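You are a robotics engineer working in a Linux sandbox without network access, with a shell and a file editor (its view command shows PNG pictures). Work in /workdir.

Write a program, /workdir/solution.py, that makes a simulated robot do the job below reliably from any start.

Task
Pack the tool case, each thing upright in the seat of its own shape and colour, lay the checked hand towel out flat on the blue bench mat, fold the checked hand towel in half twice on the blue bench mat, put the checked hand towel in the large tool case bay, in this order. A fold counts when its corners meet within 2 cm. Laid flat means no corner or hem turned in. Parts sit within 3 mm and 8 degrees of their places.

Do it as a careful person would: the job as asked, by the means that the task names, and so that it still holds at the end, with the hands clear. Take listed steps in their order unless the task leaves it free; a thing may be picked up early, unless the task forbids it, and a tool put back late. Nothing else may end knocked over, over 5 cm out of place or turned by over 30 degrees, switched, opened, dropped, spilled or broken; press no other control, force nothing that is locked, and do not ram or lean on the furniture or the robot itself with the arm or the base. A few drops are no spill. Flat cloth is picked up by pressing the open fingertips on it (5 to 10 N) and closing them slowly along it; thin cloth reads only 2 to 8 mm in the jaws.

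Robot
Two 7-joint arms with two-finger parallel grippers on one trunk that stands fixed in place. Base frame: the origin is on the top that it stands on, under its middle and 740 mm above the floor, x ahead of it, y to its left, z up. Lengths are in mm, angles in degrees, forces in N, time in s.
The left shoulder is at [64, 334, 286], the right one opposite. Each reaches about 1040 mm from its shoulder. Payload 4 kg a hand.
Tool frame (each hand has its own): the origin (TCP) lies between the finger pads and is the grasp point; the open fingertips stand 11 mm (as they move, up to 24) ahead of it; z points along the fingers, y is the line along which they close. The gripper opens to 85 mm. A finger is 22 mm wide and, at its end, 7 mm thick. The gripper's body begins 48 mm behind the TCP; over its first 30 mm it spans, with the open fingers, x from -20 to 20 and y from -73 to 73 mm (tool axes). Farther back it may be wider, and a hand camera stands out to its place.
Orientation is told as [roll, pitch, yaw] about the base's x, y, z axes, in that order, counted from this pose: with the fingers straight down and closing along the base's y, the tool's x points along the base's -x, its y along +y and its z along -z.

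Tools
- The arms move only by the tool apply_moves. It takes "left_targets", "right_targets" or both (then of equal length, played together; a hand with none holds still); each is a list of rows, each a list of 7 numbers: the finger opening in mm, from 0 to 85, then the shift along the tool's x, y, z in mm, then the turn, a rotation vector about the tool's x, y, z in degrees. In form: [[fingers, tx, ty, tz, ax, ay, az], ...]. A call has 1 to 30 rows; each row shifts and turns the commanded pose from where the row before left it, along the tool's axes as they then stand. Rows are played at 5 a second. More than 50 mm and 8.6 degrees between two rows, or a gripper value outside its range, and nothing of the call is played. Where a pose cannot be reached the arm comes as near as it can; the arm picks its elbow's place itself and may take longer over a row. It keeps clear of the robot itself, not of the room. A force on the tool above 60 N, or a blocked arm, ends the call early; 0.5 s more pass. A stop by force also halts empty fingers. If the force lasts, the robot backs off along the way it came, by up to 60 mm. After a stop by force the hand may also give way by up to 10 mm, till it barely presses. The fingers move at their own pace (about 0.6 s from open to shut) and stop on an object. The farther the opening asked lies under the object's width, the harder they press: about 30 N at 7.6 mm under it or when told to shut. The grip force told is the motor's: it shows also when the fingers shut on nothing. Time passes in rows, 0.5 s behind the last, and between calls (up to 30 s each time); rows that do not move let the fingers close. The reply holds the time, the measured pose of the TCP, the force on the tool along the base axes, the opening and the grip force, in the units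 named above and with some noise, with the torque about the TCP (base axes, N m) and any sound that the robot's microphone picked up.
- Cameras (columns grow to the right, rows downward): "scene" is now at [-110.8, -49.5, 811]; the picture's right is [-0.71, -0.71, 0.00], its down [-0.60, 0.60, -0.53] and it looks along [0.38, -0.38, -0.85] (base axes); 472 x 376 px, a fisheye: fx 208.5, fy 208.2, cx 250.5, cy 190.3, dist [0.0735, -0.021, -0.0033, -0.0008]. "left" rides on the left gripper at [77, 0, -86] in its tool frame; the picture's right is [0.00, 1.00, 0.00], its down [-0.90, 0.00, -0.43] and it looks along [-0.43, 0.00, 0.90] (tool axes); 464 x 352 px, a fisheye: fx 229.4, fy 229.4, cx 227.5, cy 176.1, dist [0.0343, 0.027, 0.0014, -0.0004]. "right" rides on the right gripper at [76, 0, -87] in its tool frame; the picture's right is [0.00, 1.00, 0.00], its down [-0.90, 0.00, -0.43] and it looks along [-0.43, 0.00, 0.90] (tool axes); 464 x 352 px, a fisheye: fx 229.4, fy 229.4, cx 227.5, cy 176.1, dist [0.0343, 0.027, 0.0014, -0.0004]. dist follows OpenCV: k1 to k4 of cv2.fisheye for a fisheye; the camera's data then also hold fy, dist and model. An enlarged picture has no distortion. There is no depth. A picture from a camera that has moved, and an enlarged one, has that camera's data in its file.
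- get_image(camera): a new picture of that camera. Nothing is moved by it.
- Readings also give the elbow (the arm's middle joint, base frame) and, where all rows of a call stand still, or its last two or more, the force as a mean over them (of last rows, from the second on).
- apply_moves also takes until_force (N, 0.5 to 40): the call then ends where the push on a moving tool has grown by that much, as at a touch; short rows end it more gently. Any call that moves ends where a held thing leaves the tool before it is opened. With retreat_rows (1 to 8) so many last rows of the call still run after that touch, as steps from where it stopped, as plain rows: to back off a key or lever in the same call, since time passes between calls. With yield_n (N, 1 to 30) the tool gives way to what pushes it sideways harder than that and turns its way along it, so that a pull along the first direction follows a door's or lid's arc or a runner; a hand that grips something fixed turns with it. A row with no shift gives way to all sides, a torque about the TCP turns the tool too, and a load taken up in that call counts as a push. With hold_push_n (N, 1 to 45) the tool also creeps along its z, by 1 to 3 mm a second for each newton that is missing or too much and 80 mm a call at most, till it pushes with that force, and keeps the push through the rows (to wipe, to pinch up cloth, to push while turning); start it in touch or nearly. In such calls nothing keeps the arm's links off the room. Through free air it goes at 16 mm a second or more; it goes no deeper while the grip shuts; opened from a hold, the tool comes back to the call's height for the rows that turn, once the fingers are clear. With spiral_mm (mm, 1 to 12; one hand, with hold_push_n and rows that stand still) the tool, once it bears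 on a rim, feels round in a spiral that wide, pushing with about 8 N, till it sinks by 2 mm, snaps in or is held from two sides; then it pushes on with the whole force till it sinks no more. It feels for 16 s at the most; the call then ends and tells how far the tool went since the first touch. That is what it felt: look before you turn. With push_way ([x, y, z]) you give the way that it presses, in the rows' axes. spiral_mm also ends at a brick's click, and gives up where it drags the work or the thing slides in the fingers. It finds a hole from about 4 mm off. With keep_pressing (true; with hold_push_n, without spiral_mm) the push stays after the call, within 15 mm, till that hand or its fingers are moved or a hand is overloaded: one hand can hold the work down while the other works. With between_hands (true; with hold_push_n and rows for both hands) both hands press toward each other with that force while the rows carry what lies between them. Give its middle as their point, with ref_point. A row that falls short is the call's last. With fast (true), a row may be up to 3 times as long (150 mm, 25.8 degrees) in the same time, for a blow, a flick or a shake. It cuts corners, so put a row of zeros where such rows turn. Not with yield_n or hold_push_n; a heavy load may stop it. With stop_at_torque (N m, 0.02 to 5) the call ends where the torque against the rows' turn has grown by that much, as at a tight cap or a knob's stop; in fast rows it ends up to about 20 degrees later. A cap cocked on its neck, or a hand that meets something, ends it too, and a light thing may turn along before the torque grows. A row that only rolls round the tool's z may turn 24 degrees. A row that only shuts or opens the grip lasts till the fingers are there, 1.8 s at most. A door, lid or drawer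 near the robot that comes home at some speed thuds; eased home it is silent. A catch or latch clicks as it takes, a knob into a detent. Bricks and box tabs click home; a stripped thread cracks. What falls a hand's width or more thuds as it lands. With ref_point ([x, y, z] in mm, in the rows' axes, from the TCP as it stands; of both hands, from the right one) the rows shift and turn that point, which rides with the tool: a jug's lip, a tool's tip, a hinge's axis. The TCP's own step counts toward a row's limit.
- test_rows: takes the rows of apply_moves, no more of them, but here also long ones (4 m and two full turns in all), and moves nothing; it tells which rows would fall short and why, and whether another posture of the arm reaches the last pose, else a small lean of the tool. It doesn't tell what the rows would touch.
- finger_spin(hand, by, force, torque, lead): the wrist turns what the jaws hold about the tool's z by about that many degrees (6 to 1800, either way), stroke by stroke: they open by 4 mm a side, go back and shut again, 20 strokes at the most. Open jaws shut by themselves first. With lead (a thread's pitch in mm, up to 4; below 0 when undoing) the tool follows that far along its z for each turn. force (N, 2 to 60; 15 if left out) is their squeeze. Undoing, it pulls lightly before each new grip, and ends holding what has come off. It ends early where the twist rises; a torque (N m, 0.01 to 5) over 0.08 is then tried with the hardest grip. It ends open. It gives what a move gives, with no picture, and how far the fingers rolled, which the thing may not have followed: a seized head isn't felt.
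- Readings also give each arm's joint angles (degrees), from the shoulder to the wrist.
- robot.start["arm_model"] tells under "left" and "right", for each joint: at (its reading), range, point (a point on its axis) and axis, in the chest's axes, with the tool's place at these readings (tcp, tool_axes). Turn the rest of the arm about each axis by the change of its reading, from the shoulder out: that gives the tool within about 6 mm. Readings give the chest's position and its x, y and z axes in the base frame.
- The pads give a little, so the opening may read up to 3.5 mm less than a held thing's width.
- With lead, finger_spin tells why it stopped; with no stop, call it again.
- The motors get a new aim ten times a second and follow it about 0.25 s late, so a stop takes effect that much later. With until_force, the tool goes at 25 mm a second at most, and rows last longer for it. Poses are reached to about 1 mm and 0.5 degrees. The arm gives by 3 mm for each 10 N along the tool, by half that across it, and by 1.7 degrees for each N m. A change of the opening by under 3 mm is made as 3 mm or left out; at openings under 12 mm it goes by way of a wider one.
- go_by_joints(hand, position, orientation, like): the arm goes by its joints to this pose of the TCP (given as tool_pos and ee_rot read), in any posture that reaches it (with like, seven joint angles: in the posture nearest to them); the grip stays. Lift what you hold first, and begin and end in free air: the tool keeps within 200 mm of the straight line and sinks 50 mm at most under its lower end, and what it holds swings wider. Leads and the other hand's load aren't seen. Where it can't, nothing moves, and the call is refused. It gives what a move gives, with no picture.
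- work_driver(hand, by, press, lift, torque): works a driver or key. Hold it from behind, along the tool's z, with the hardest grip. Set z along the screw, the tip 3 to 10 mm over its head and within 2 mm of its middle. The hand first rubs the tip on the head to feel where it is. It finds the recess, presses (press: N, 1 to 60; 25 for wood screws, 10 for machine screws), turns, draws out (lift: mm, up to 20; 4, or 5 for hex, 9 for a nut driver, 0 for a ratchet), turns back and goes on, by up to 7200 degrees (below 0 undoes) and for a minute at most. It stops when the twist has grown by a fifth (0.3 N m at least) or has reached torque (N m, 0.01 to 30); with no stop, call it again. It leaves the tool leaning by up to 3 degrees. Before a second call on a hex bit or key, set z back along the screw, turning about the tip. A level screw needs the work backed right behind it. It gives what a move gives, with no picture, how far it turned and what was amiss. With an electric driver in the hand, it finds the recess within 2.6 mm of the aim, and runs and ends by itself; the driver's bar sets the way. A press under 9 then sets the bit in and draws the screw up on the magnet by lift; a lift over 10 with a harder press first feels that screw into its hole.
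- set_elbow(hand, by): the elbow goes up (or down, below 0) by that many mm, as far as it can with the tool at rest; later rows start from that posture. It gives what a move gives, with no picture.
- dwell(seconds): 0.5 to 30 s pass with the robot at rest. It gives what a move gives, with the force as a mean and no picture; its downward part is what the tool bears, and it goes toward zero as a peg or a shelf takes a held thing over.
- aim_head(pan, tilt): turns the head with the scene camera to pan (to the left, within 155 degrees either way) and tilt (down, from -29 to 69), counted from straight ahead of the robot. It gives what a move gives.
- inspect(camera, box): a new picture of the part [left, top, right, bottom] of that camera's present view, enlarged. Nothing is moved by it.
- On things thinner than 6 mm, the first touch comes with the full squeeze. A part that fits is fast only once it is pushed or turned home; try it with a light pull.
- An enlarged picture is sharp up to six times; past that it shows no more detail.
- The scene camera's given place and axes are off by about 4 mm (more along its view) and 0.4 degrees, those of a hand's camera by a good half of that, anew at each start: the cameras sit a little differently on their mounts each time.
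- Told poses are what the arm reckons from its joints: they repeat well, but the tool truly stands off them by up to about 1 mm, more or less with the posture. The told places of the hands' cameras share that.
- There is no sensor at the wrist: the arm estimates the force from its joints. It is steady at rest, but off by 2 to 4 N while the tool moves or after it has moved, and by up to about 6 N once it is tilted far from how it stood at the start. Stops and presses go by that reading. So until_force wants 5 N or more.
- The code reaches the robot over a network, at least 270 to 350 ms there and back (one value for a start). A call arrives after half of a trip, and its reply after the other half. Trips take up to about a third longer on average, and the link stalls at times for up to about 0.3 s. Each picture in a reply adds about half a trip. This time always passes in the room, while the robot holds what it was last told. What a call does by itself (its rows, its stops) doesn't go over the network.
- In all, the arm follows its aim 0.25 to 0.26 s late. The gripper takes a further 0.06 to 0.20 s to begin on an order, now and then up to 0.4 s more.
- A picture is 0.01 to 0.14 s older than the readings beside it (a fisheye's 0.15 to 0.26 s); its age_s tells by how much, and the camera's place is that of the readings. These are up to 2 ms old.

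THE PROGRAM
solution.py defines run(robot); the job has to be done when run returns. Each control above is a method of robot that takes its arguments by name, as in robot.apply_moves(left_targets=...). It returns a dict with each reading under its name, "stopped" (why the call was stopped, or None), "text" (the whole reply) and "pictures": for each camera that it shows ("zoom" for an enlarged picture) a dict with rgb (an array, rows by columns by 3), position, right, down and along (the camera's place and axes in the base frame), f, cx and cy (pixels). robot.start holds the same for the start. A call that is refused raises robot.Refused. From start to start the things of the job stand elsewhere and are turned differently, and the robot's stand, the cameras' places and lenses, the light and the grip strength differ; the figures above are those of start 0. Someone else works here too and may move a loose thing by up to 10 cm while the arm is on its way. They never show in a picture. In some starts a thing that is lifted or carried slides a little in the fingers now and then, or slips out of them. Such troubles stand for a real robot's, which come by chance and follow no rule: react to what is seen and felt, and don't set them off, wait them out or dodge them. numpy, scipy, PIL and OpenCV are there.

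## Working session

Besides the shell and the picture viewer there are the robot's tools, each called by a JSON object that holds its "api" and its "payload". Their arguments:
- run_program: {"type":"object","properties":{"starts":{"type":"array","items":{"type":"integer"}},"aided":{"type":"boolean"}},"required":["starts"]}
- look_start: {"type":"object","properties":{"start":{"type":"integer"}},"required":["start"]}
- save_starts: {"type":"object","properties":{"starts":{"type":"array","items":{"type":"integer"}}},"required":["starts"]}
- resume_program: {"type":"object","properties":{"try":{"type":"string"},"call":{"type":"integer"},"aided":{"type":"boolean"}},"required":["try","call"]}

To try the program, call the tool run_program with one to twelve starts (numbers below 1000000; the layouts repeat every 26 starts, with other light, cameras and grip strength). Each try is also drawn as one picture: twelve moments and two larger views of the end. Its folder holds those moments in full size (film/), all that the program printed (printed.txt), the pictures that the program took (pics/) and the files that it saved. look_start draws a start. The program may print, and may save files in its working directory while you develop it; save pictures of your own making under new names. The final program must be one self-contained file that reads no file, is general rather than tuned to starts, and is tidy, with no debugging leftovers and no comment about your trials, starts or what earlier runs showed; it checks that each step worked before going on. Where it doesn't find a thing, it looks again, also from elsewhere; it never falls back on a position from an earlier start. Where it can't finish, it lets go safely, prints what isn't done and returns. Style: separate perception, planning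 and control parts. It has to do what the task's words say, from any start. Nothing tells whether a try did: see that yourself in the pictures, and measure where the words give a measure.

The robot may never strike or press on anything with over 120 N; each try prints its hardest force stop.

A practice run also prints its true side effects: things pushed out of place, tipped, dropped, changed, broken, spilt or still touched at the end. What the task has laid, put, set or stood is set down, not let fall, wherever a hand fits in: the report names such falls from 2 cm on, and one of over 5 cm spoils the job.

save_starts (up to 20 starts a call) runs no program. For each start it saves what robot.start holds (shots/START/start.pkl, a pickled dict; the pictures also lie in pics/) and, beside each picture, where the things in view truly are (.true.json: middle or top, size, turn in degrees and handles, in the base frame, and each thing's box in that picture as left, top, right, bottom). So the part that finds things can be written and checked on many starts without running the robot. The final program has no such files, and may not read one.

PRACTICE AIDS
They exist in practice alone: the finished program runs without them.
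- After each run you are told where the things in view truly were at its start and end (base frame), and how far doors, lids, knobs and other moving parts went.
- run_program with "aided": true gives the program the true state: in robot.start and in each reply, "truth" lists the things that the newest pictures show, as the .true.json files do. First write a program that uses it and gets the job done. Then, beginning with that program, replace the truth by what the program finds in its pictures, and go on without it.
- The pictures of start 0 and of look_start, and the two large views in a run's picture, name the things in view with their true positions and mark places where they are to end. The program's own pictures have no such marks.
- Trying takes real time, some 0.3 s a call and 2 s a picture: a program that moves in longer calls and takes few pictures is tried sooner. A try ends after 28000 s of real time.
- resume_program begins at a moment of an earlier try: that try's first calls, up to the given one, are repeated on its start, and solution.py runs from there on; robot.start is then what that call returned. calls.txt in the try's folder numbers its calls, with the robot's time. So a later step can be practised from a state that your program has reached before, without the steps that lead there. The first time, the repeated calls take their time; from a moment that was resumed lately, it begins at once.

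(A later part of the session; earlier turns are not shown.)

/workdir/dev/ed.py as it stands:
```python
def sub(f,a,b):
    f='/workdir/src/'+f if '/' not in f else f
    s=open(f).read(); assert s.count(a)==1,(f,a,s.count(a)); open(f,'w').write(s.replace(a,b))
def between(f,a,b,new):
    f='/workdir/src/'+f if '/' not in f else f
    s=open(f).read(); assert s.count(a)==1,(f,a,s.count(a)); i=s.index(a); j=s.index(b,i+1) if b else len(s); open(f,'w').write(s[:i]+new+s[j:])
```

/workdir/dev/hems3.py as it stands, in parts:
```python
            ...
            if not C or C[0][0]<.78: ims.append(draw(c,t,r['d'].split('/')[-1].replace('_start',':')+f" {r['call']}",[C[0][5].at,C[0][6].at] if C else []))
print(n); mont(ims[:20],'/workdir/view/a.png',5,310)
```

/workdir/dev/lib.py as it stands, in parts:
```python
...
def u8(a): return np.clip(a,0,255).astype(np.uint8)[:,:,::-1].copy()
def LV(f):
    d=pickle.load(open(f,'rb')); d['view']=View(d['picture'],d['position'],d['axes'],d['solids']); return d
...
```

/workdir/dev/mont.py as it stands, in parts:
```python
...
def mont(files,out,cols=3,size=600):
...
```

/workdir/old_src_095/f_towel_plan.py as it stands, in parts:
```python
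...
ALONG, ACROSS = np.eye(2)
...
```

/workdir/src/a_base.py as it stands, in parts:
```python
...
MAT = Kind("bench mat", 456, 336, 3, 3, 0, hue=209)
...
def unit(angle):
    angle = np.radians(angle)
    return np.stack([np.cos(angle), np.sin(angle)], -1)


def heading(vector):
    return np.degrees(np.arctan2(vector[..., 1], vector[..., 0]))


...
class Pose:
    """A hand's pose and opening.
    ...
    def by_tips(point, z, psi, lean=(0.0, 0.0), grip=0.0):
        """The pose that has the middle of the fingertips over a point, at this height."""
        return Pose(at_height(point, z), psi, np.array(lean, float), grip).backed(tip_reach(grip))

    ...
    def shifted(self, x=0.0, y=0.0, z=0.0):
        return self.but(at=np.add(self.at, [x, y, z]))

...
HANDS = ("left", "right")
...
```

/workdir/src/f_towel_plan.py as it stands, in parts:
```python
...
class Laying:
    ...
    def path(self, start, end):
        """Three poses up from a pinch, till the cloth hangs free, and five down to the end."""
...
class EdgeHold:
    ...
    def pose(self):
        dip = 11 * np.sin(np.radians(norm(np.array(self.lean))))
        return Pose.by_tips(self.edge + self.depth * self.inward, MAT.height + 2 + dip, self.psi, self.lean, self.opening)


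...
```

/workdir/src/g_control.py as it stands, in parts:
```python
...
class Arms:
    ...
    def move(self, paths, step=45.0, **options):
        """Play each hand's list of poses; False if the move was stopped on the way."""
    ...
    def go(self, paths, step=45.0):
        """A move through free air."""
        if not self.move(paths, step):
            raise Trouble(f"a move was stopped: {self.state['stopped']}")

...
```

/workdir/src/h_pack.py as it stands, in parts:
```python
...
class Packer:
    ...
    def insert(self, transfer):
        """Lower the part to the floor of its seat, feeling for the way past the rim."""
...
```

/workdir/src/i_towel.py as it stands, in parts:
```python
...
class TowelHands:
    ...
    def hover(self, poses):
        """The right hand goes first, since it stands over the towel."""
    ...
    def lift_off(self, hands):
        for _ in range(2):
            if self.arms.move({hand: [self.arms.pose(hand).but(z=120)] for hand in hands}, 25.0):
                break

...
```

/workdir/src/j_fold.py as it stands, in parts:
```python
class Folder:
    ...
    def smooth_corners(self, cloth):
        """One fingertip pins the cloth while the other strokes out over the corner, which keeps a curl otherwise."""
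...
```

```bash
cd /workdir; cat > /tmp/e.py <<'E'
import sys; sys.path.insert(0,'/workdir/dev')
from ed import *
F='/workdir/src/f_towel_plan.py'
between(F,'def corner_strokes','@dataclass(eq=False)\nclass EdgeHold','''def corner_presses(cloth):
    """Both hands' poses on the near corners and on the far ones, each with the way out through its corner."""
    corners = cloth.corners(ALONG)
    outward = unit(heading(sum(unit(heading(corners - np.roll(corners, step, 0))) for step in (1, -1))))
    poses = [Pose.by_tips(corner - 6 * way, MAT.height + 2 + lean / 6, 270.0, -lean * ACROSS, 8.0)
             for corner, way, lean in zip(corners, outward, (20, 0, 0, 0))]
    return [{hand: (poses[index], outward[index]) for hand, index in zip(HANDS, pair)} for pair in ((0, 1), (3, 2))]


''')
between('/workdir/src/j_fold.py','    def smooth_corners','    def fold_lengthwise','''    def smooth_corners(self, cloth):
        """Press the corners flat from above, since they keep the curl that a pinch has given them."""
        arms, hands = self.arms, self.hands
        for presses in corner_presses(cloth):
            hands.hover({hand: pose for hand, (pose, _) in presses.items()})
            arms.go({hand: [pose.shifted(*(-7 * way), 28)] for hand, (pose, way) in presses.items()})
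            arms.move({hand: [pose.shifted(z=-1)] for hand, (pose, _) in presses.items()}, 5.0, until_force=10)
            arms.move({hand: [arms.pose(hand)] * 5 for hand in presses}, hold_push_n=12)
            hands.lift_off(presses)
        return cloth.middle

''')
E
python3 /tmp/e.py; cat src/c_things.py; for s in 8 9 15; do echo == $s; grep -h PRINT runs/019_start$s/log.txt | cut -c1-150; done
```

```text
# =============================================================================
# Perception: mat, case, seats and parts
# =============================================================================

def gold(plan):
    return hue_likeness(plan.rgb, 51, 13, saturation(plan.view.bench).item() + 0.2)


def likeness(plan, kind):
    """0 to 1 for each cell of a plan: how much it has the colour of this kind of thing."""
    rgb, bench = plan.blur(plan.rgb, max(0.7, plan.step * 0.6)), plan.view.bench
    light = brightness(rgb) - brightness(bench)
    if kind is CASE:
        return ramp(light, -0.45, -0.7) * ramp(np.abs(chroma(rgb)[..., 0] + 0.08), 0.4, 0.28)
    if kind.hue is None:
        cooler = chroma(bench)[..., 0] - chroma(rgb)[..., 0]
        pale = ramp(cooler, 0.015, 0.06) * ramp(saturation(rgb), 0.32, 0.24) * ramp(light, -0.85, -0.55)
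        return np.maximum(pale, gold(plan)) if kind.posts else pale
    if 10 < kind.hue < 60:  # bench and floor are warm, too
        like = hue_likeness(rgb, kind.hue, kind.spread, saturation(bench).item() + 0.24 - 0.11 * ramp(rgb.max(-1), 225, 250))
        return like * ramp(light, -0.5, -0.3) if kind.hue < 35 else like
    glare = ramp(light, -0.6, -0.3)
    return hue_likeness(rgb, kind.hue, kind.spread, 0.32 - 0.17 * glare * (kind.hue < 300))


def edge_channels(plan, kind):
    colour, light = (0.08, 0.15) if kind.hue is None else (np.float32([0.3, 0.2]), 1.5)
    return np.dstack([chroma(plan.rgb) / colour, brightness(plan.rgb) / light])


def matches(plan, inside, kind, count, edges=None):
    """The places where a footprint is best filled with `inside`, ringed by the rest and lined by edges."""
    ring_width = max(6.0, 0.08 * kind.width)
    reach = int((np.hypot(kind.length, kind.width) / 2 + ring_width) / plan.step) + 1
    cells = plan.step * np.stack(np.meshgrid(*[np.arange(-reach, reach + 1)] * 2), -1)
    inside = np.where(plan.seen, inside, 0.3).astype(np.float32)
    ways = edges.ways() if edges else ()

    def swept(image, kernel):
        return cv2.filter2D(image, -1, kernel.astype(np.float32), borderType=cv2.BORDER_CONSTANT)

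    best, best_yaw = np.full(inside.shape, -np.inf), np.zeros(inside.shape)
    for yaw in [0.0] if kind.round else np.arange(0.0, 180.0, 10.0 if kind in KINDS else 5.0):
        beyond = Placed(kind, np.zeros(2), yaw).beyond(cells)
        core, ring = beyond < 0, (beyond > 1) & (beyond < 1 + ring_width)
        score = swept(inside, core / core.sum() - ring / ring.sum())
        if edges:
            line = np.abs(beyond) < plan.step / 2
            double = unit(2 * heading(np.dstack(np.gradient(beyond)[::-1]))) * (line / line.sum())[..., None]
            score = score / 2 + swept(ways[0], double[..., 0]) + swept(ways[1], double[..., 1])
        best_yaw[score > best] = yaw
        best = np.maximum(best, score)
    found = []
    for _ in range(count):
        cell = np.unravel_index(np.argmax(best), best.shape)
        if best[cell] < 0.25:
            break
        found.append(Placed(kind, plan.grid[cell], best_yaw[cell], score=float(best[cell])))
        best[norm(plan.grid - plan.grid[cell]) < kind.width] = -np.inf
    return found


def fit_outline(coarse, fine, guess, edge_points, shift, turn):
    """Move a guess until the edges that it should show lie on a plan's edges."""
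    points, normals = outline(guess.kind)
    pose = np.r_[guess.at, guess.yaw]
    turn = 0 if guess.kind.round else turn
    for edges, reach in ((coarse, 1.0), (fine, 0.2)):

        def score(poses):
            ways = turned(normals, poses[:, 2:])
            ring = poses[:, None, :2] + turned(points, poses[:, 2:])
            return np.mean([edges.across(shown, ways).mean(-1) for shown in edge_points(ring, ways)], 0)

        pose, value = best_pose(score, pose, shift * reach, turn * reach)
    return replace(guess, at=pose[:2], yaw=pose[2], score=value)


def fit_thing(view, guess, shift=6.0, turn=10.0, hidden_below=0.0):
    """The exact place of an upright thing, from the outline of its top and its foot."""
    kind = guess.kind
    top, low = guess.foot + kind.body, max(guess.foot + kind.coloured_from, hidden_below)
    step = max(0.5, kind.length / 300)
    plan = Plan(view, guess.at, np.hypot(kind.length, kind.width) + 2 * shift + 50, top, step)

    def edge_points(ring, ways):
        facing = np.sum((view.position[:2] - ring) * ways, -1) > 0
        if kind.hue is None:
            return ring, plan.where(ring, np.where(facing, max(guess.foot, hidden_below), top))
        return (plan.where(ring, np.where(facing, low, top)),)

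    channels, sigma = edge_channels(plan, kind), 1.4 * step
    coarse, fine = Edges(plan, channels, max(sigma, shift / 4)), Edges(plan, channels, sigma)
    return fit_outline(coarse, fine, guess, edge_points, shift, turn)


def colour_score(view, part):
    """How well a part's top has its colour and its surroundings don't: 0 to 1."""
    kind = part.kind
    plan = Plan(view, part.at, kind.length + 50, part.foot + kind.body, 1.5)
    like, beyond = likeness(plan, kind), part.beyond(plan.grid)
    if kind.hue is not None:
        like = plan.bridged(like, 0.75 * kind.width)
    elif kind.posts != (0.03 < gold(plan)[beyond < 0].mean() < 0.35):
        return 0.0
    around = like[(beyond > 3) & (beyond < 12)].mean()
    return max(0.0, like[beyond < -1].mean() - (0.3 if kind.hue is None else 0.8) * around)


def find_part(view, kind, middle, size, foot_at, ruled_out=lambda part: False):
    """The best sight of this part in a stretch of the bench, or None."""
    plan = Plan(view, middle, size, foot_at(middle) + kind.body, 2.0)
    inside, edges = likeness(plan, kind), None
    if kind.hue is None:
        edges = Edges(plan, edge_channels(plan, kind), 2.0)
    else:
        inside = plan.bridged(inside, 0.75 * kind.width)
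    best = None
    for rough in matches(plan, inside, kind, 4, edges):
        rough.foot = foot_at(rough.at)
        if not view.shows(at_height(rough.outward(outline(kind, 16)[0]), plan.z)).all():
            continue
        if colour_score(view, rough) < 0.2:
            continue
        part = fit_thing(view, rough, shift=8.0, turn=12.0)
        part.score = np.sqrt(part.score * colour_score(view, part))
        sure = part.score > (0.6 if kind.hue is None else 0.48)
        if sure and not ruled_out(part) and (best is None or part.score > best.score):
            best = part
    return best


def find_large(view, kind, middle, size):
    """The mat or the case, roughly, from a wide picture."""
    plan = Plan(view, middle, size, kind.height * 0.7, 6.0)
    inside = likeness(plan, kind)
    if kind is CASE:
        bodies = plan.blobs(plan.closed((inside > 0.3) & plan.seen, 18), kind.length * kind.width / 3)
        inside = sum((plan.filled(body) for body in bodies), np.zeros_like(inside))
    found = matches(plan, inside, kind, 1)
    return found[0] if found and found[0].score > 0.45 else None


def fit_seat(view, guess, shift=4.0, turn=4.0):
    """The exact place of an empty seat, from its coloured patch; the rim hides a little of it."""
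    plan = Plan(view, guess.at, guess.kind.length * 1.2 + 2 * shift + 20, CASE_FLOOR, 0.5)

    def edge_points(ring, ways):
        patch, rim = ring + 0.4 * ways, plan.where(ring + RIM_PLAY * ways, RIM_TOP)
        hidden = np.sum((rim - patch) * ways, -1, keepdims=True) < 0
        return (np.where(hidden, rim, patch),)

    shade, beyond = np.log(plan.rgb + 12), guess.beyond(plan.grid)
    floor = np.median(shade[(beyond > 3) & (beyond < 10)], 0)
    contrast = np.median(shade[beyond < -4], 0) - floor
    way = contrast - (0 if guess.kind.hue is None else 0.8 * contrast.mean())
    patch = (shade - floor) @ way / max(contrast @ way, 0.1)
    coarse, fine = Edges(plan, 3 * ramp(patch, 0.3, 0.9), max(1.0, shift / 3)), Edges(plan, 2 * patch, 0.7)
    return replace(fit_outline(coarse, fine, guess, edge_points, shift, turn), foot=CASE_FLOOR)


def shows_seat(view, seat):
    return view.shows(at_height(seat.outward(outline(seat.kind, 24)[0]), CASE_FLOOR)).all()


def find_seats(view, body):
    """The empty seats that this view shows inside the case's body, by their colours and sizes."""
    plan = Plan(view, body.at, CASE.length + 90, CASE_FLOOR, 2.0)
    light, free = brightness(plan.rgb), body.beyond(plan.grid) < 5
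    if not np.any(free & plan.seen):
        return {}
    lifted = light - np.median(light[free & plan.seen])
    pale = ramp(lifted, 0.35, 0.6) * ramp(saturation(plan.rgb), 0.35, 0.25)
    seats = {}
    for kind in sorted(KINDS, key=lambda kind: (kind.hue is None, -kind.length)):
        colour = pale if kind.hue is None else hue_likeness(plan.rgb, kind.hue, max(16, kind.spread), 0.3)
        for rough in matches(plan, free * colour, kind, 1):
            if rough.score > 0.6 and shows_seat(view, rough):
                seats[kind] = fit_seat(view, rough, 4.0, 8.0)
                free &= seats[kind].beyond(plan.grid) > 2
    return seats


def mount_error(sights):
    """How the camera sits off its told place, and the seats' middles, from several views of them.

    sights is a list of (view, seats). The error is a shift and a turn in the camera's axes.
    """
    kinds = [kind for kind in KINDS if any(kind in seats for _, seats in sights)]

    def middles(error):
        found = {kind: [] for kind in kinds}
        for view, seats in sights:
            moved = view.corrected(error)
            for kind, seat in seats.items():
                ray = moved.axes @ view.axes.T @ (at_height(seat.at, CASE_FLOOR) - view.position)
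                found[kind].append((moved.position + ray * (CASE_FLOOR - moved.position[2]) / ray[2])[:2])
        return {kind: np.array(points) for kind, points in found.items()}

    def misfit(error):
        scatter = [(points - points.mean(0)).ravel() / 0.4 for points in middles(error).values()]
        return np.concatenate(scatter + [error[:3] / 2.5, error[3:] / 0.25])

    error = least_squares(misfit, np.zeros(6), loss="soft_l1", f_scale=1.5).x
    return error, {kind: np.median(points, 0) for kind, points in middles(error).items()}


class Case:
    """The tool case and its seats; its own first axis runs from the large bay to the seats."""

    def __init__(self, body, seats):
        toward_seats = body.inward(np.mean([seat.at for seat in seats.values()], 0))[0]
        self.body = replace(body, yaw=wrap(body.yaw + (180 if toward_seats < 0 else 0)))
        self.layout = {kind: (self.body.inward(seat.at), 90 * round((seat.yaw - body.yaw) / 90))
                       for kind, seat in seats.items()}

    def seat(self, kind):
        at, yaw = self.layout[kind]
        return Placed(kind, self.body.outward(at), self.body.yaw + yaw, CASE_FLOOR)

    def follow(self, seen):
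        """Take the case to be where these seats, or the parts in them, are seen."""
        known, found = (np.array([place.at for place in places]) for places in
                        ([self.seat(place.kind) for place in seen], seen))
        a, b = known - known.mean(0), found - found.mean(0)
        turn = heading(np.array([np.sum(a * b) + 2000, np.sum(a[:, 0] * b[:, 1] - a[:, 1] * b[:, 0])]))
        at = found.mean(0) + turned(self.body.at - known.mean(0), turn)
        self.body = replace(self.body, at=at, yaw=self.body.yaw + turn)

    def bay_middle(self):
        return self.body.outward([CASE_WALL + (BAY_LENGTH - CASE.length) / 2, 0])

    def walls(self):
        side = Kind("wall", CASE.length, CASE_WALL, CASE.height, CASE.height, 0)
        end = replace(side, length=CASE_WALL, width=CASE.width)
        x, y = (CASE.length - CASE_WALL) / 2, (CASE.width - CASE_WALL) / 2
        places = ((side, 0, y), (side, 0, -y), (end, x, 0), (end, -x, 0), (end, BAY_LENGTH + CASE_WALL - x, 0))
        return [Placed(kind, self.body.outward([x, y]), self.body.yaw) for kind, x, y in places]
== 8
[190|181|c118] PRINT aerial splitter: the fingers did not close on it as they should
[215|213|c131] PRINT solder reel: a move was stopped: stopped in row 3 (right hand): the held thing left the tool; the commanded pose is now the measu
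[275|275|c167] PRINT aerial splitter: a move was stopped: stopped in row 11 (right hand): the held thing left the tool; the commanded pose is now the 
[376|387|c242] PRINT solder reel: no grip is in reach
[444|447|c296] PRINT aerial splitter: it doesn't stay in one place
[519|499|c358] PRINT aerial splitter: it doesn't stay in one place
[589|559|c416] PRINT aerial splitter: it doesn't stay in one place
[661|610|c474] PRINT aerial splitter: it doesn't stay in one place
[733|658|c532] PRINT aerial splitter: it doesn't stay in one place
[736|661|c534] PRINT solder reel: no grip is in reach
[739|663|c536] PRINT solder reel: no grip is in reach
[742|665|c538] PRINT solder reel: no grip is in reach
[745|666|c540] PRINT solder reel: no grip is in reach
[747|669|c542] PRINT solder reel: no grip is in reach
[750|672|c544] PRINT left ['aerial splitter', 'solder reel']
== 9
[313|315|c184] PRINT signal finder: it didn't go into its seat
[332|331|c195] PRINT signal finder: a move was stopped: stopped in row 8 (right hand): the held thing left the tool; the commanded pose is now the mea
[373|375|c224] PRINT signal finder: it doesn't sit in its seat
[412|409|c247] PRINT signal finder: it didn't go into its seat
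[446|433|c267] PRINT left []
== 15
[140|135|c97] PRINT meter battery: it didn't go into its seat
[274|267|c177] PRINT solder reel: a move was stopped: stopped in row 18 (right hand): the held thing left the tool; the commanded pose is now the meas
[457|444|c310] PRINT aerial splitter: it is not to be seen
[518|485|c360] PRINT aerial splitter: it is not to be seen
[578|529|c410] PRINT aerial splitter: it is not to be seen
[640|572|c460] PRINT aerial splitter: it is not to be seen
[702|611|c510] PRINT aerial splitter: it is not to be seen
[761|653|c560] PRINT aerial splitter: it is not to be seen
[821|706|c610] PRINT aerial splitter: it is not to be seen
[824|708|c612] PRINT left ['aerial splitter']
```

```bash
cd /workdir; for d in runs/01[5-9]_start*; do n=$(grep -c "left the tool" $d/calls.txt 2>/dev/null); p=$(grep -h "PRINT" $d/log.txt | grep -v "PRINT left" | sed 's/.*|c\([0-9]*\)\] PRINT /\1 /; s/a move was stopped: stopped in row/row/; s/(right hand).*//' | head -5 | tr '\n' ';' | cut -c1-250); [ -n "$p" ] && echo "$(basename $d): $p"; done; sed -n '/c12[0-9]\]/,/c132\]/p' runs/019_start8/log.txt | sed 's/j\[[^]]*\]//' | cut -c1-260 | tail -12
```

```text
016_start2: 170 fuse carton: it doesn't stay in one place;189 aerial splitter: it doesn't sit in its seat;212 flux tin: it doesn't sit in its seat;278 fuse carton: it doesn't stay in one place;320 aerial splitter: it doesn't sit in its seat;
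016_start6: 88 meter battery: it doesn't stay in one place;186 meter battery: it doesn't stay in one place;233 fuse carton: it doesn't stay in one place;336 fuse carton: it doesn't stay in one place;413 fuse carton: it doesn't stay in one place;
017_start2: 5 [ 0.2  0.1  0.5  0.   0.1 -0.2] [-0.1 -0.1  0.4 -0.2  0.2 -0.1] [ 0.  -0.1  0.3 -0.2  0.2 -0.1] [-0.1 -0.1  0.3 -0.2  0.2 -0.1] [ 74.5   1.  -86.3] False;10 [ 0.1 -0.5  0.2 -0.1 -0.2  0. ] [ 0.1 -0.6  0.5  0.1 -0.2  0.1] [ 0.1 -0.6  0.5  0.1 -0.2  
018_start0: 80 tape roll: it didn't go into its seat;106 fuse carton: the fingers did not close on it as they should;217 tape roll: no grip is in reach;241 aerial splitter: no grip is in reach;276 solder reel: it didn't go into its seat;
018_start1: 132 flux tin: the fingers came down on something;140 fuse carton: the fingers came down on something;162 flux tin: the fingers came down on something;188 fuse carton: the fingers came down on something;227 flux tin: the fingers came down on something
018_start2: 150 flux tin: it didn't go into its seat;
018_start3: 64 tape roll: row 5 ;228 power adaptor: it doesn't stay in one place;
018_start5: 121 aerial splitter: the fingers did not close on it as they should;
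019_start1: 84 aerial splitter: it didn't go into its seat;119 signal finder: it didn't go into its seat;139 aerial splitter: it didn't go into its seat;161 power adaptor: it didn't go into its seat;193 signal finder: it didn't go into its seat;
019_start12: 63 tape roll: the fingers did not close on it as they should;
019_start15: 97 meter battery: it didn't go into its seat;177 solder reel: row 18 ;310 aerial splitter: it is not to be seen;360 aerial splitter: it is not to be seen;410 aerial splitter: it is not to be seen;
019_start3: 140 signal finder: row 13 ;
019_start4: 55 flux tin: the fingers did not close on it as they should;64 aerial splitter: the fingers came down on something;73 flux tin: the fingers did not close on it as they should;83 aerial splitter: the fingers came down on something;97 power adaptor: th
019_start8: 118 aerial splitter: the fingers did not close on it as they should;131 solder reel: row 3 ;167 aerial splitter: row 11 ;242 solder reel: no grip is in reach;296 aerial splitter: it doesn't stay in one place;
019_start9: 184 signal finder: it didn't go into its seat;195 signal finder: row 8 ;224 signal finder: it doesn't sit in its seat;247 signal finder: it didn't go into its seat;
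[200|188|c122] approach<pack r [ 479.1 -162.3  115.8  210.1  -17.4  -10.1   85. ] e[ 0.   0.8 -0.8  0.1] w85.1 gf0.0 F[ 0.5 -0.5 -1.4]  
[201|190|c124] view approach<pack right
[201|190|c124]   find_part solder reel [ 449.3 -180.5] yaw 0.0 foot 0.0 s0.82 TRUE [ 448.9 -180.6   15.   188.     0. ] err [0.4 0.2] -8.0
[203|194|c125] settle<take r [ 453.2 -177.9   70.9  209.8  -17.2  -10.    42. ] e[-0.6 -0.   0.1 -0.2] w42.5 gf0.0 F[ 0.8 -0.1 -0.9]  
[206|202|c126] take<pack r [ 454.8 -177.7   37.3  210.2  -17.2  -10.1   42. ] e[0.9 0.1 0.5 0.2] w42.5 gf0.1 F[ 1.1 -0.4  1.3]  
[207|205|c127] take<pack r [ 453.6 -177.5   36.4  210.2  -17.2  -10.1   18. ] e[-0.3  0.3 -0.4  0.2] w28.1 gf19.5 F[1.2 1.5 1.6]  
[212|209|c128] take<pack r [ 980.  -121.6   90.6  284.7    5.   -19.1   18. ] e[ 0.8 -1.8 -1.2 -0.3] w28.1 gf19.1 F[0.8 1.1 0.6]  
[213|212|c130] view aim_at_seat<pack right
[213|212|c130]   fit_seat solder reel [967.9 -76.6] yaw 0.0 foot 5.0 s0.54 TRUE [ 982.1 -128.6   70.   -98.     0. ] err [-14.1  52.1] -81.9
[215|213|c131] lower<insert r [966.1 -71.3  90.9 285.    5.2 -19.5  18. ] e[-0.5  0.2 -0.2 -0. ] w18.5 gf0.0 F[ 0.4  0.9 -1.1]  stopped in row 3 (right hand): the held thing left the tool; the commanded pose is now the
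[215|213|c131] PRINT solder reel: a move was stopped: stopped in row 3 (right hand): the held thing left the tool; the commanded pose is now the measured one
[217|214|c132] let_go<<module> r [965.2 -70.7 109.6 285.1   5.2 -19.4  28.5] e[-0.9  0.6 -0.4  0.1] w28.5 gf0.1 F[2.1 1.3 0.1]  grep: runs/015_start0/log.txt: No such file or directory
```

```bash
cd /workdir/dev; cat lib.py | head -20; cat > /tmp/v.py <<'E'
import sys; sys.path.insert(0,'/workdir/dev')
from lib import *
ims=[]
for s,cs in ((8,(136,172,245)),(9,(198,203,225)),(15,(180,190))):
    fs=sorted(glob.glob(f'/workdir/runs/019_start{s}/views/*.pkl'))
    for c in cs:
        f=next(f for f in fs if int(f[-8:-4])>=c); d=LV(f); im=np.ascontiguousarray(u8(d['view'].rgb)); cv2.putText(im,f'{s}:{f[-8:-4]} {d["who"]}',(2,14),0,.5,(0,255,0),1); ims.append(im)
mont(ims,'/workdir/view/a.png',4,330)
E
python3 /tmp/v.py
```

```text
import sys,pickle,glob,json,time,numpy as np,cv2
sys.path.insert(0,'/workdir/dev'); from util import B,load; from mont import mont
exec(''.join(open(f).read() for f in sorted(glob.glob('/workdir/src/*.py'))))
cv2.setNumThreads(1)
np.set_printoptions(precision=2,suppress=True,linewidth=200)
def V(p): return View(p,np.array(p['position'])@B,B.T@np.array([p['right'],p['down'],p['along']]).T)
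def truth(T,k):
    t=T[k.name]; return np.r_[(np.array(t['centre'])@B)[:2],t['yaw']+45+(90 if k.name=='fuse carton' else 0)]
def u8(a): return np.clip(a,0,255).astype(np.uint8)[:,:,::-1].copy()
def LV(f):
    d=pickle.load(open(f,'rb')); d['view']=View(d['picture'],d['position'],d['axes'],d['solids']); return d
def TR(d,name):
    t=d['truth'].get(name); F=d['frame']
    if not t: return None
    if 'own_corners' in t: return np.array(t['own_corners'])@F
    return np.r_[np.array(t['centre'])@F,t['yaw']-heading(F[:2,0])+(90 if name=='fuse carton' else 0),t['tilt']]
```

View /workdir/view/a.png

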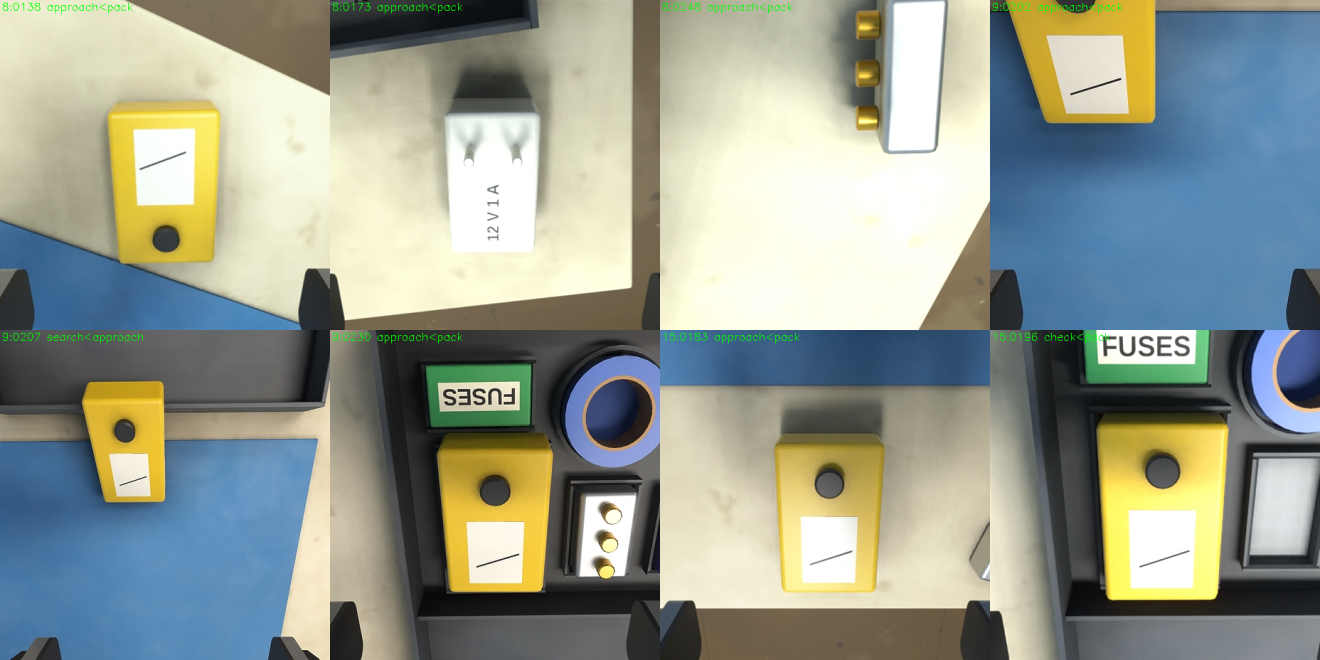

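```bash
cd /workdir; wc -l src/*.py; cat dev/build.sh; ls dev; cat src/z_run.py; cat dev/harness.py
```

```text
  189 src/a_base.py
  192 src/b_see.py
  240 src/c_things.py
  166 src/d_towel_see.py
  176 src/e_plan.py
  259 src/f_towel_plan.py
  151 src/g_control.py
  307 src/h_pack.py
  216 src/i_towel.py
   62 src/j_fold.py
   44 src/k_towel_job.py
   14 src/z_run.py
 2016 total
#!/bin/bash
# build.sh [tail file]: dev build; build.sh final: clean build
cd /workdir
if [ "$1" = final ]; then cat src/*.py > solution.py; else cat src/*.py dev/harness.py dev/towel_trace.py $1 > solution.py; fi
python3 -m py_compile solution.py
build.sh
curl.py
cv.py
ed.py
f1.py
f1b.py
f2.py
flats.py
folds.py
g.sh
harness.py
hems.py
hems2.py
hems3.py
last.sh
lib.py
mk.sh
mont.py
oview.py
seq.py
sheet.py
show.sh
sum.sh
t1.py
t10.py
t2.py
t3.py
t4.py
t5.py
t6.py
t7.py
t8.py
t9.py
t_.py
t_f2.py
t_iron.py
t_stow.py
tail_flat.py
tail_pack.py
tail_towel.py
tail_x.py
towel_trace.py
tv.py
tw.py
util.py
x1.py
xfold.py
xlib.py
xm.py


def run(robot):
    arms = Arms(robot)
    bench = Bench(arms)
    bench.find_mat()
    bench.park("left")
    bench.find_case()
    unpacked = Packer(bench).run()
    print("not packed:", [kind.name for kind in unpacked])
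    job = TowelJob(bench)
    with suppress(Trouble):
        job.run()
    print("towel steps done:", job.STEPS[:job.done])


# ---------------------------------------------------------------- dev harness
import os, pickle, time, traceback, sys
np.set_printoptions(precision=1, suppress=True, linewidth=220)
cv2.setNumThreads(1)
START = int(os.getcwd().split('start')[-1]) if 'start' in os.getcwd() else 0
_LOG = open('log.txt', 'w'); _T0 = time.time(); _A = [None]; _N = [0]; TRUTH = {}
def log(*a):
    A = _A[0]
    print(f"[{A.state['clock'] if A else 0:.0f}|{time.time()-_T0:.0f}|c{_N[0]}]", *a, file=_LOG, flush=True)
_print = print
def print(*a, **k):
    _print(*a, **k)
    if 'file' not in k: log('PRINT', *a)
def _caller():
    f = sys._getframe(2); names = []
    while f and len(names) < 3:
        if f.f_code.co_name not in ('go', 'move', '_move', 'run', '<lambda>', '_w', 'dev'): names.append(f.f_code.co_name)
        f = f.f_back
    return '<'.join(names[:2])
class Spy:
    def __init__(s, r): s.r = r; s.start = r.start; s.Refused = r.Refused; s.last = None; s.note(r.start)
    def note(s, o):
        for t in o.get('truth', None) or []: TRUTH[t['name']] = t
        s.last = o
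    def __getattr__(s, n):
        f = getattr(s.r, n)
        def g(**k):
            _N[0] += 1
            o = f(**k); s.note(o); return o
        return g
_init = Arms.__init__
def _i(s, r): _init(s, r); _A[0] = s
Arms.__init__ = _i
_mv = Arms.move
def _move(s, paths, step=45.0, **o):
    ok = _mv(s, paths, step, **o)
    extra = [l for l in s.state['text'].split('\n') if l and not l.startswith(('clock', 'left_', 'right_', 'chest', 'head', 'left joints', 'right joints', 'truth'))]
    log(_caller(), *[f"{h[0]} {s.pose(h).vector()} e{(s.pose(h).vector()-paths[h][-1].vector())[:4]} w{s.width(h)} gf{s.state[h+'_gripper_force']} F{s.force(h)} j{np.round(s.state[h+'_joint angles']).astype(int).tolist()} el{(np.array(s.state[h+'_elbow'])@s.frame)[1]:.0f}" for h in paths], (s.state['stopped'] or '')[:90], *[e[:150] for e in extra if not e.startswith('stopped')])
    return ok
Arms.move = _move
_re = Arms.raise_elbow
def _r(s, h):
    a = s.state[h+'_joint angles']; _re(s, h); b = s.state[h+'_joint angles']
    if a is not b: log('elbow', h, np.round(a), np.round(b), s.pose(h).vector())
Arms.raise_elbow = _r
_te = Arms.tuck_left_elbow
def _t(s):
    a = s.state['left_joint angles']; _te(s); b = s.state['left_joint angles']
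    if a is not b: log('elbow tuck', np.round(a), np.round(b), s.pose('left').vector())
Arms.tuck_left_elbow = _t
_can = Arms.can
def _c(s, paths):
    ok = _can(s, paths)
    if not ok: log('cannot', _caller(), [p.vector().round().astype(int).tolist() for h in paths for p in paths[h][:3]], s.robot.last['text'][:260].replace('\n', ' '))
    return ok
Arms.can = _c
def tr(name):
    t = TRUTH.get(name)
    if not t: return None
    F = _A[0].frame
    if 'own_corners' in t: return np.array(t['own_corners']) @ F
    return np.r_[np.array(t['centre']) @ F, t['yaw'] - heading(F[:2, 0]) + (90 if name == 'fuse carton' else 0), t['tilt']]
os.makedirs('views', exist_ok=True)
def _wrapview(name):
    f = getattr(Arms, name)
    def _w(s, *a, **k):
        v = f(s, *a, **k); who = _caller(); fresh = {t['name']: t for t in s.robot.last.get('truth', None) or []}
        pickle.dump(dict(picture=v.picture, position=v.position, axes=v.axes, solids=v.in_the_way, truth=fresh, frame=s.frame, who=who, args=a, pose={h: s.pose(h).vector() for h in HANDS}), open(f'views/{_N[0]:04d}.pkl', 'wb'))
        t = fresh.get('checked hand towel')
        log('view', who, a[0], *([np.round(tr(t['name'])).astype(int).tolist(), 'open', t['lies_open'], 'top', t['top_z']] if t and SHOW_TOWEL[0] else []))
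        return v
    setattr(Arms, name, _w)
SHOW_TOWEL = [False]
_wrapview('wide_view'); _wrapview('close_view')
def _show(p):
    if not isinstance(p, Placed): return p
    t = tr(p.kind.name) if p.kind.name != 'bench mat' else None
    return f"{p.kind.name} {p.at} yaw {p.yaw:.1f} foot {p.foot:.1f} s{p.score:.2f}" + (f" TRUE {t} err {p.at-t[:2]} {wrap(p.yaw-t[3],180):.1f}" if t is not None else '')
def trace(name, show=_show, owner=None):
    f = getattr(owner, name) if owner else globals()[name]
    def _w(*a, **k):
        o = f(*a, **k)
        if o is not None and (owner or sys._getframe(1).f_code.co_name not in ('find_part', 'find_seats', '<dictcomp>', 'find_case') or name == 'mount_error'): log(' ', name, show(o))
        return o
    if owner: setattr(owner, name, _w)
    else: globals()[name] = _w
for _n in ('find_part', 'fit_thing', 'fit_seat', 'find_large'): trace(_n)
trace('find_seats', lambda o: [(k.name.split()[1], p.at.round(1).tolist(), round(p.score, 2)) for k, p in o.items()])
trace('mount_error', lambda o: (o[0].round(2).tolist(), [(k.name.split()[1], p.round(1).tolist()) for k, p in o[1].items()]))
trace('plan', lambda t: f"{t.grip.part.kind.name} grip {t.grip.pose.vector()} -> {t.pose().vector()} cost {t.grip.cost:.1f}/{t.cost:.1f} seated {t.seated}", Packer)
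_run = globals().get('run')
def run(robot):
    try: (globals().get('dev') or _run)(Spy(robot))
    except BaseException:
        log(traceback.format_exc()); _print(traceback.format_exc()[-130:])
    log('end, cpu', time.process_time())
RUN = int(os.path.basename(os.getcwd())[:3]) if 'start' in os.getcwd() else 0
```

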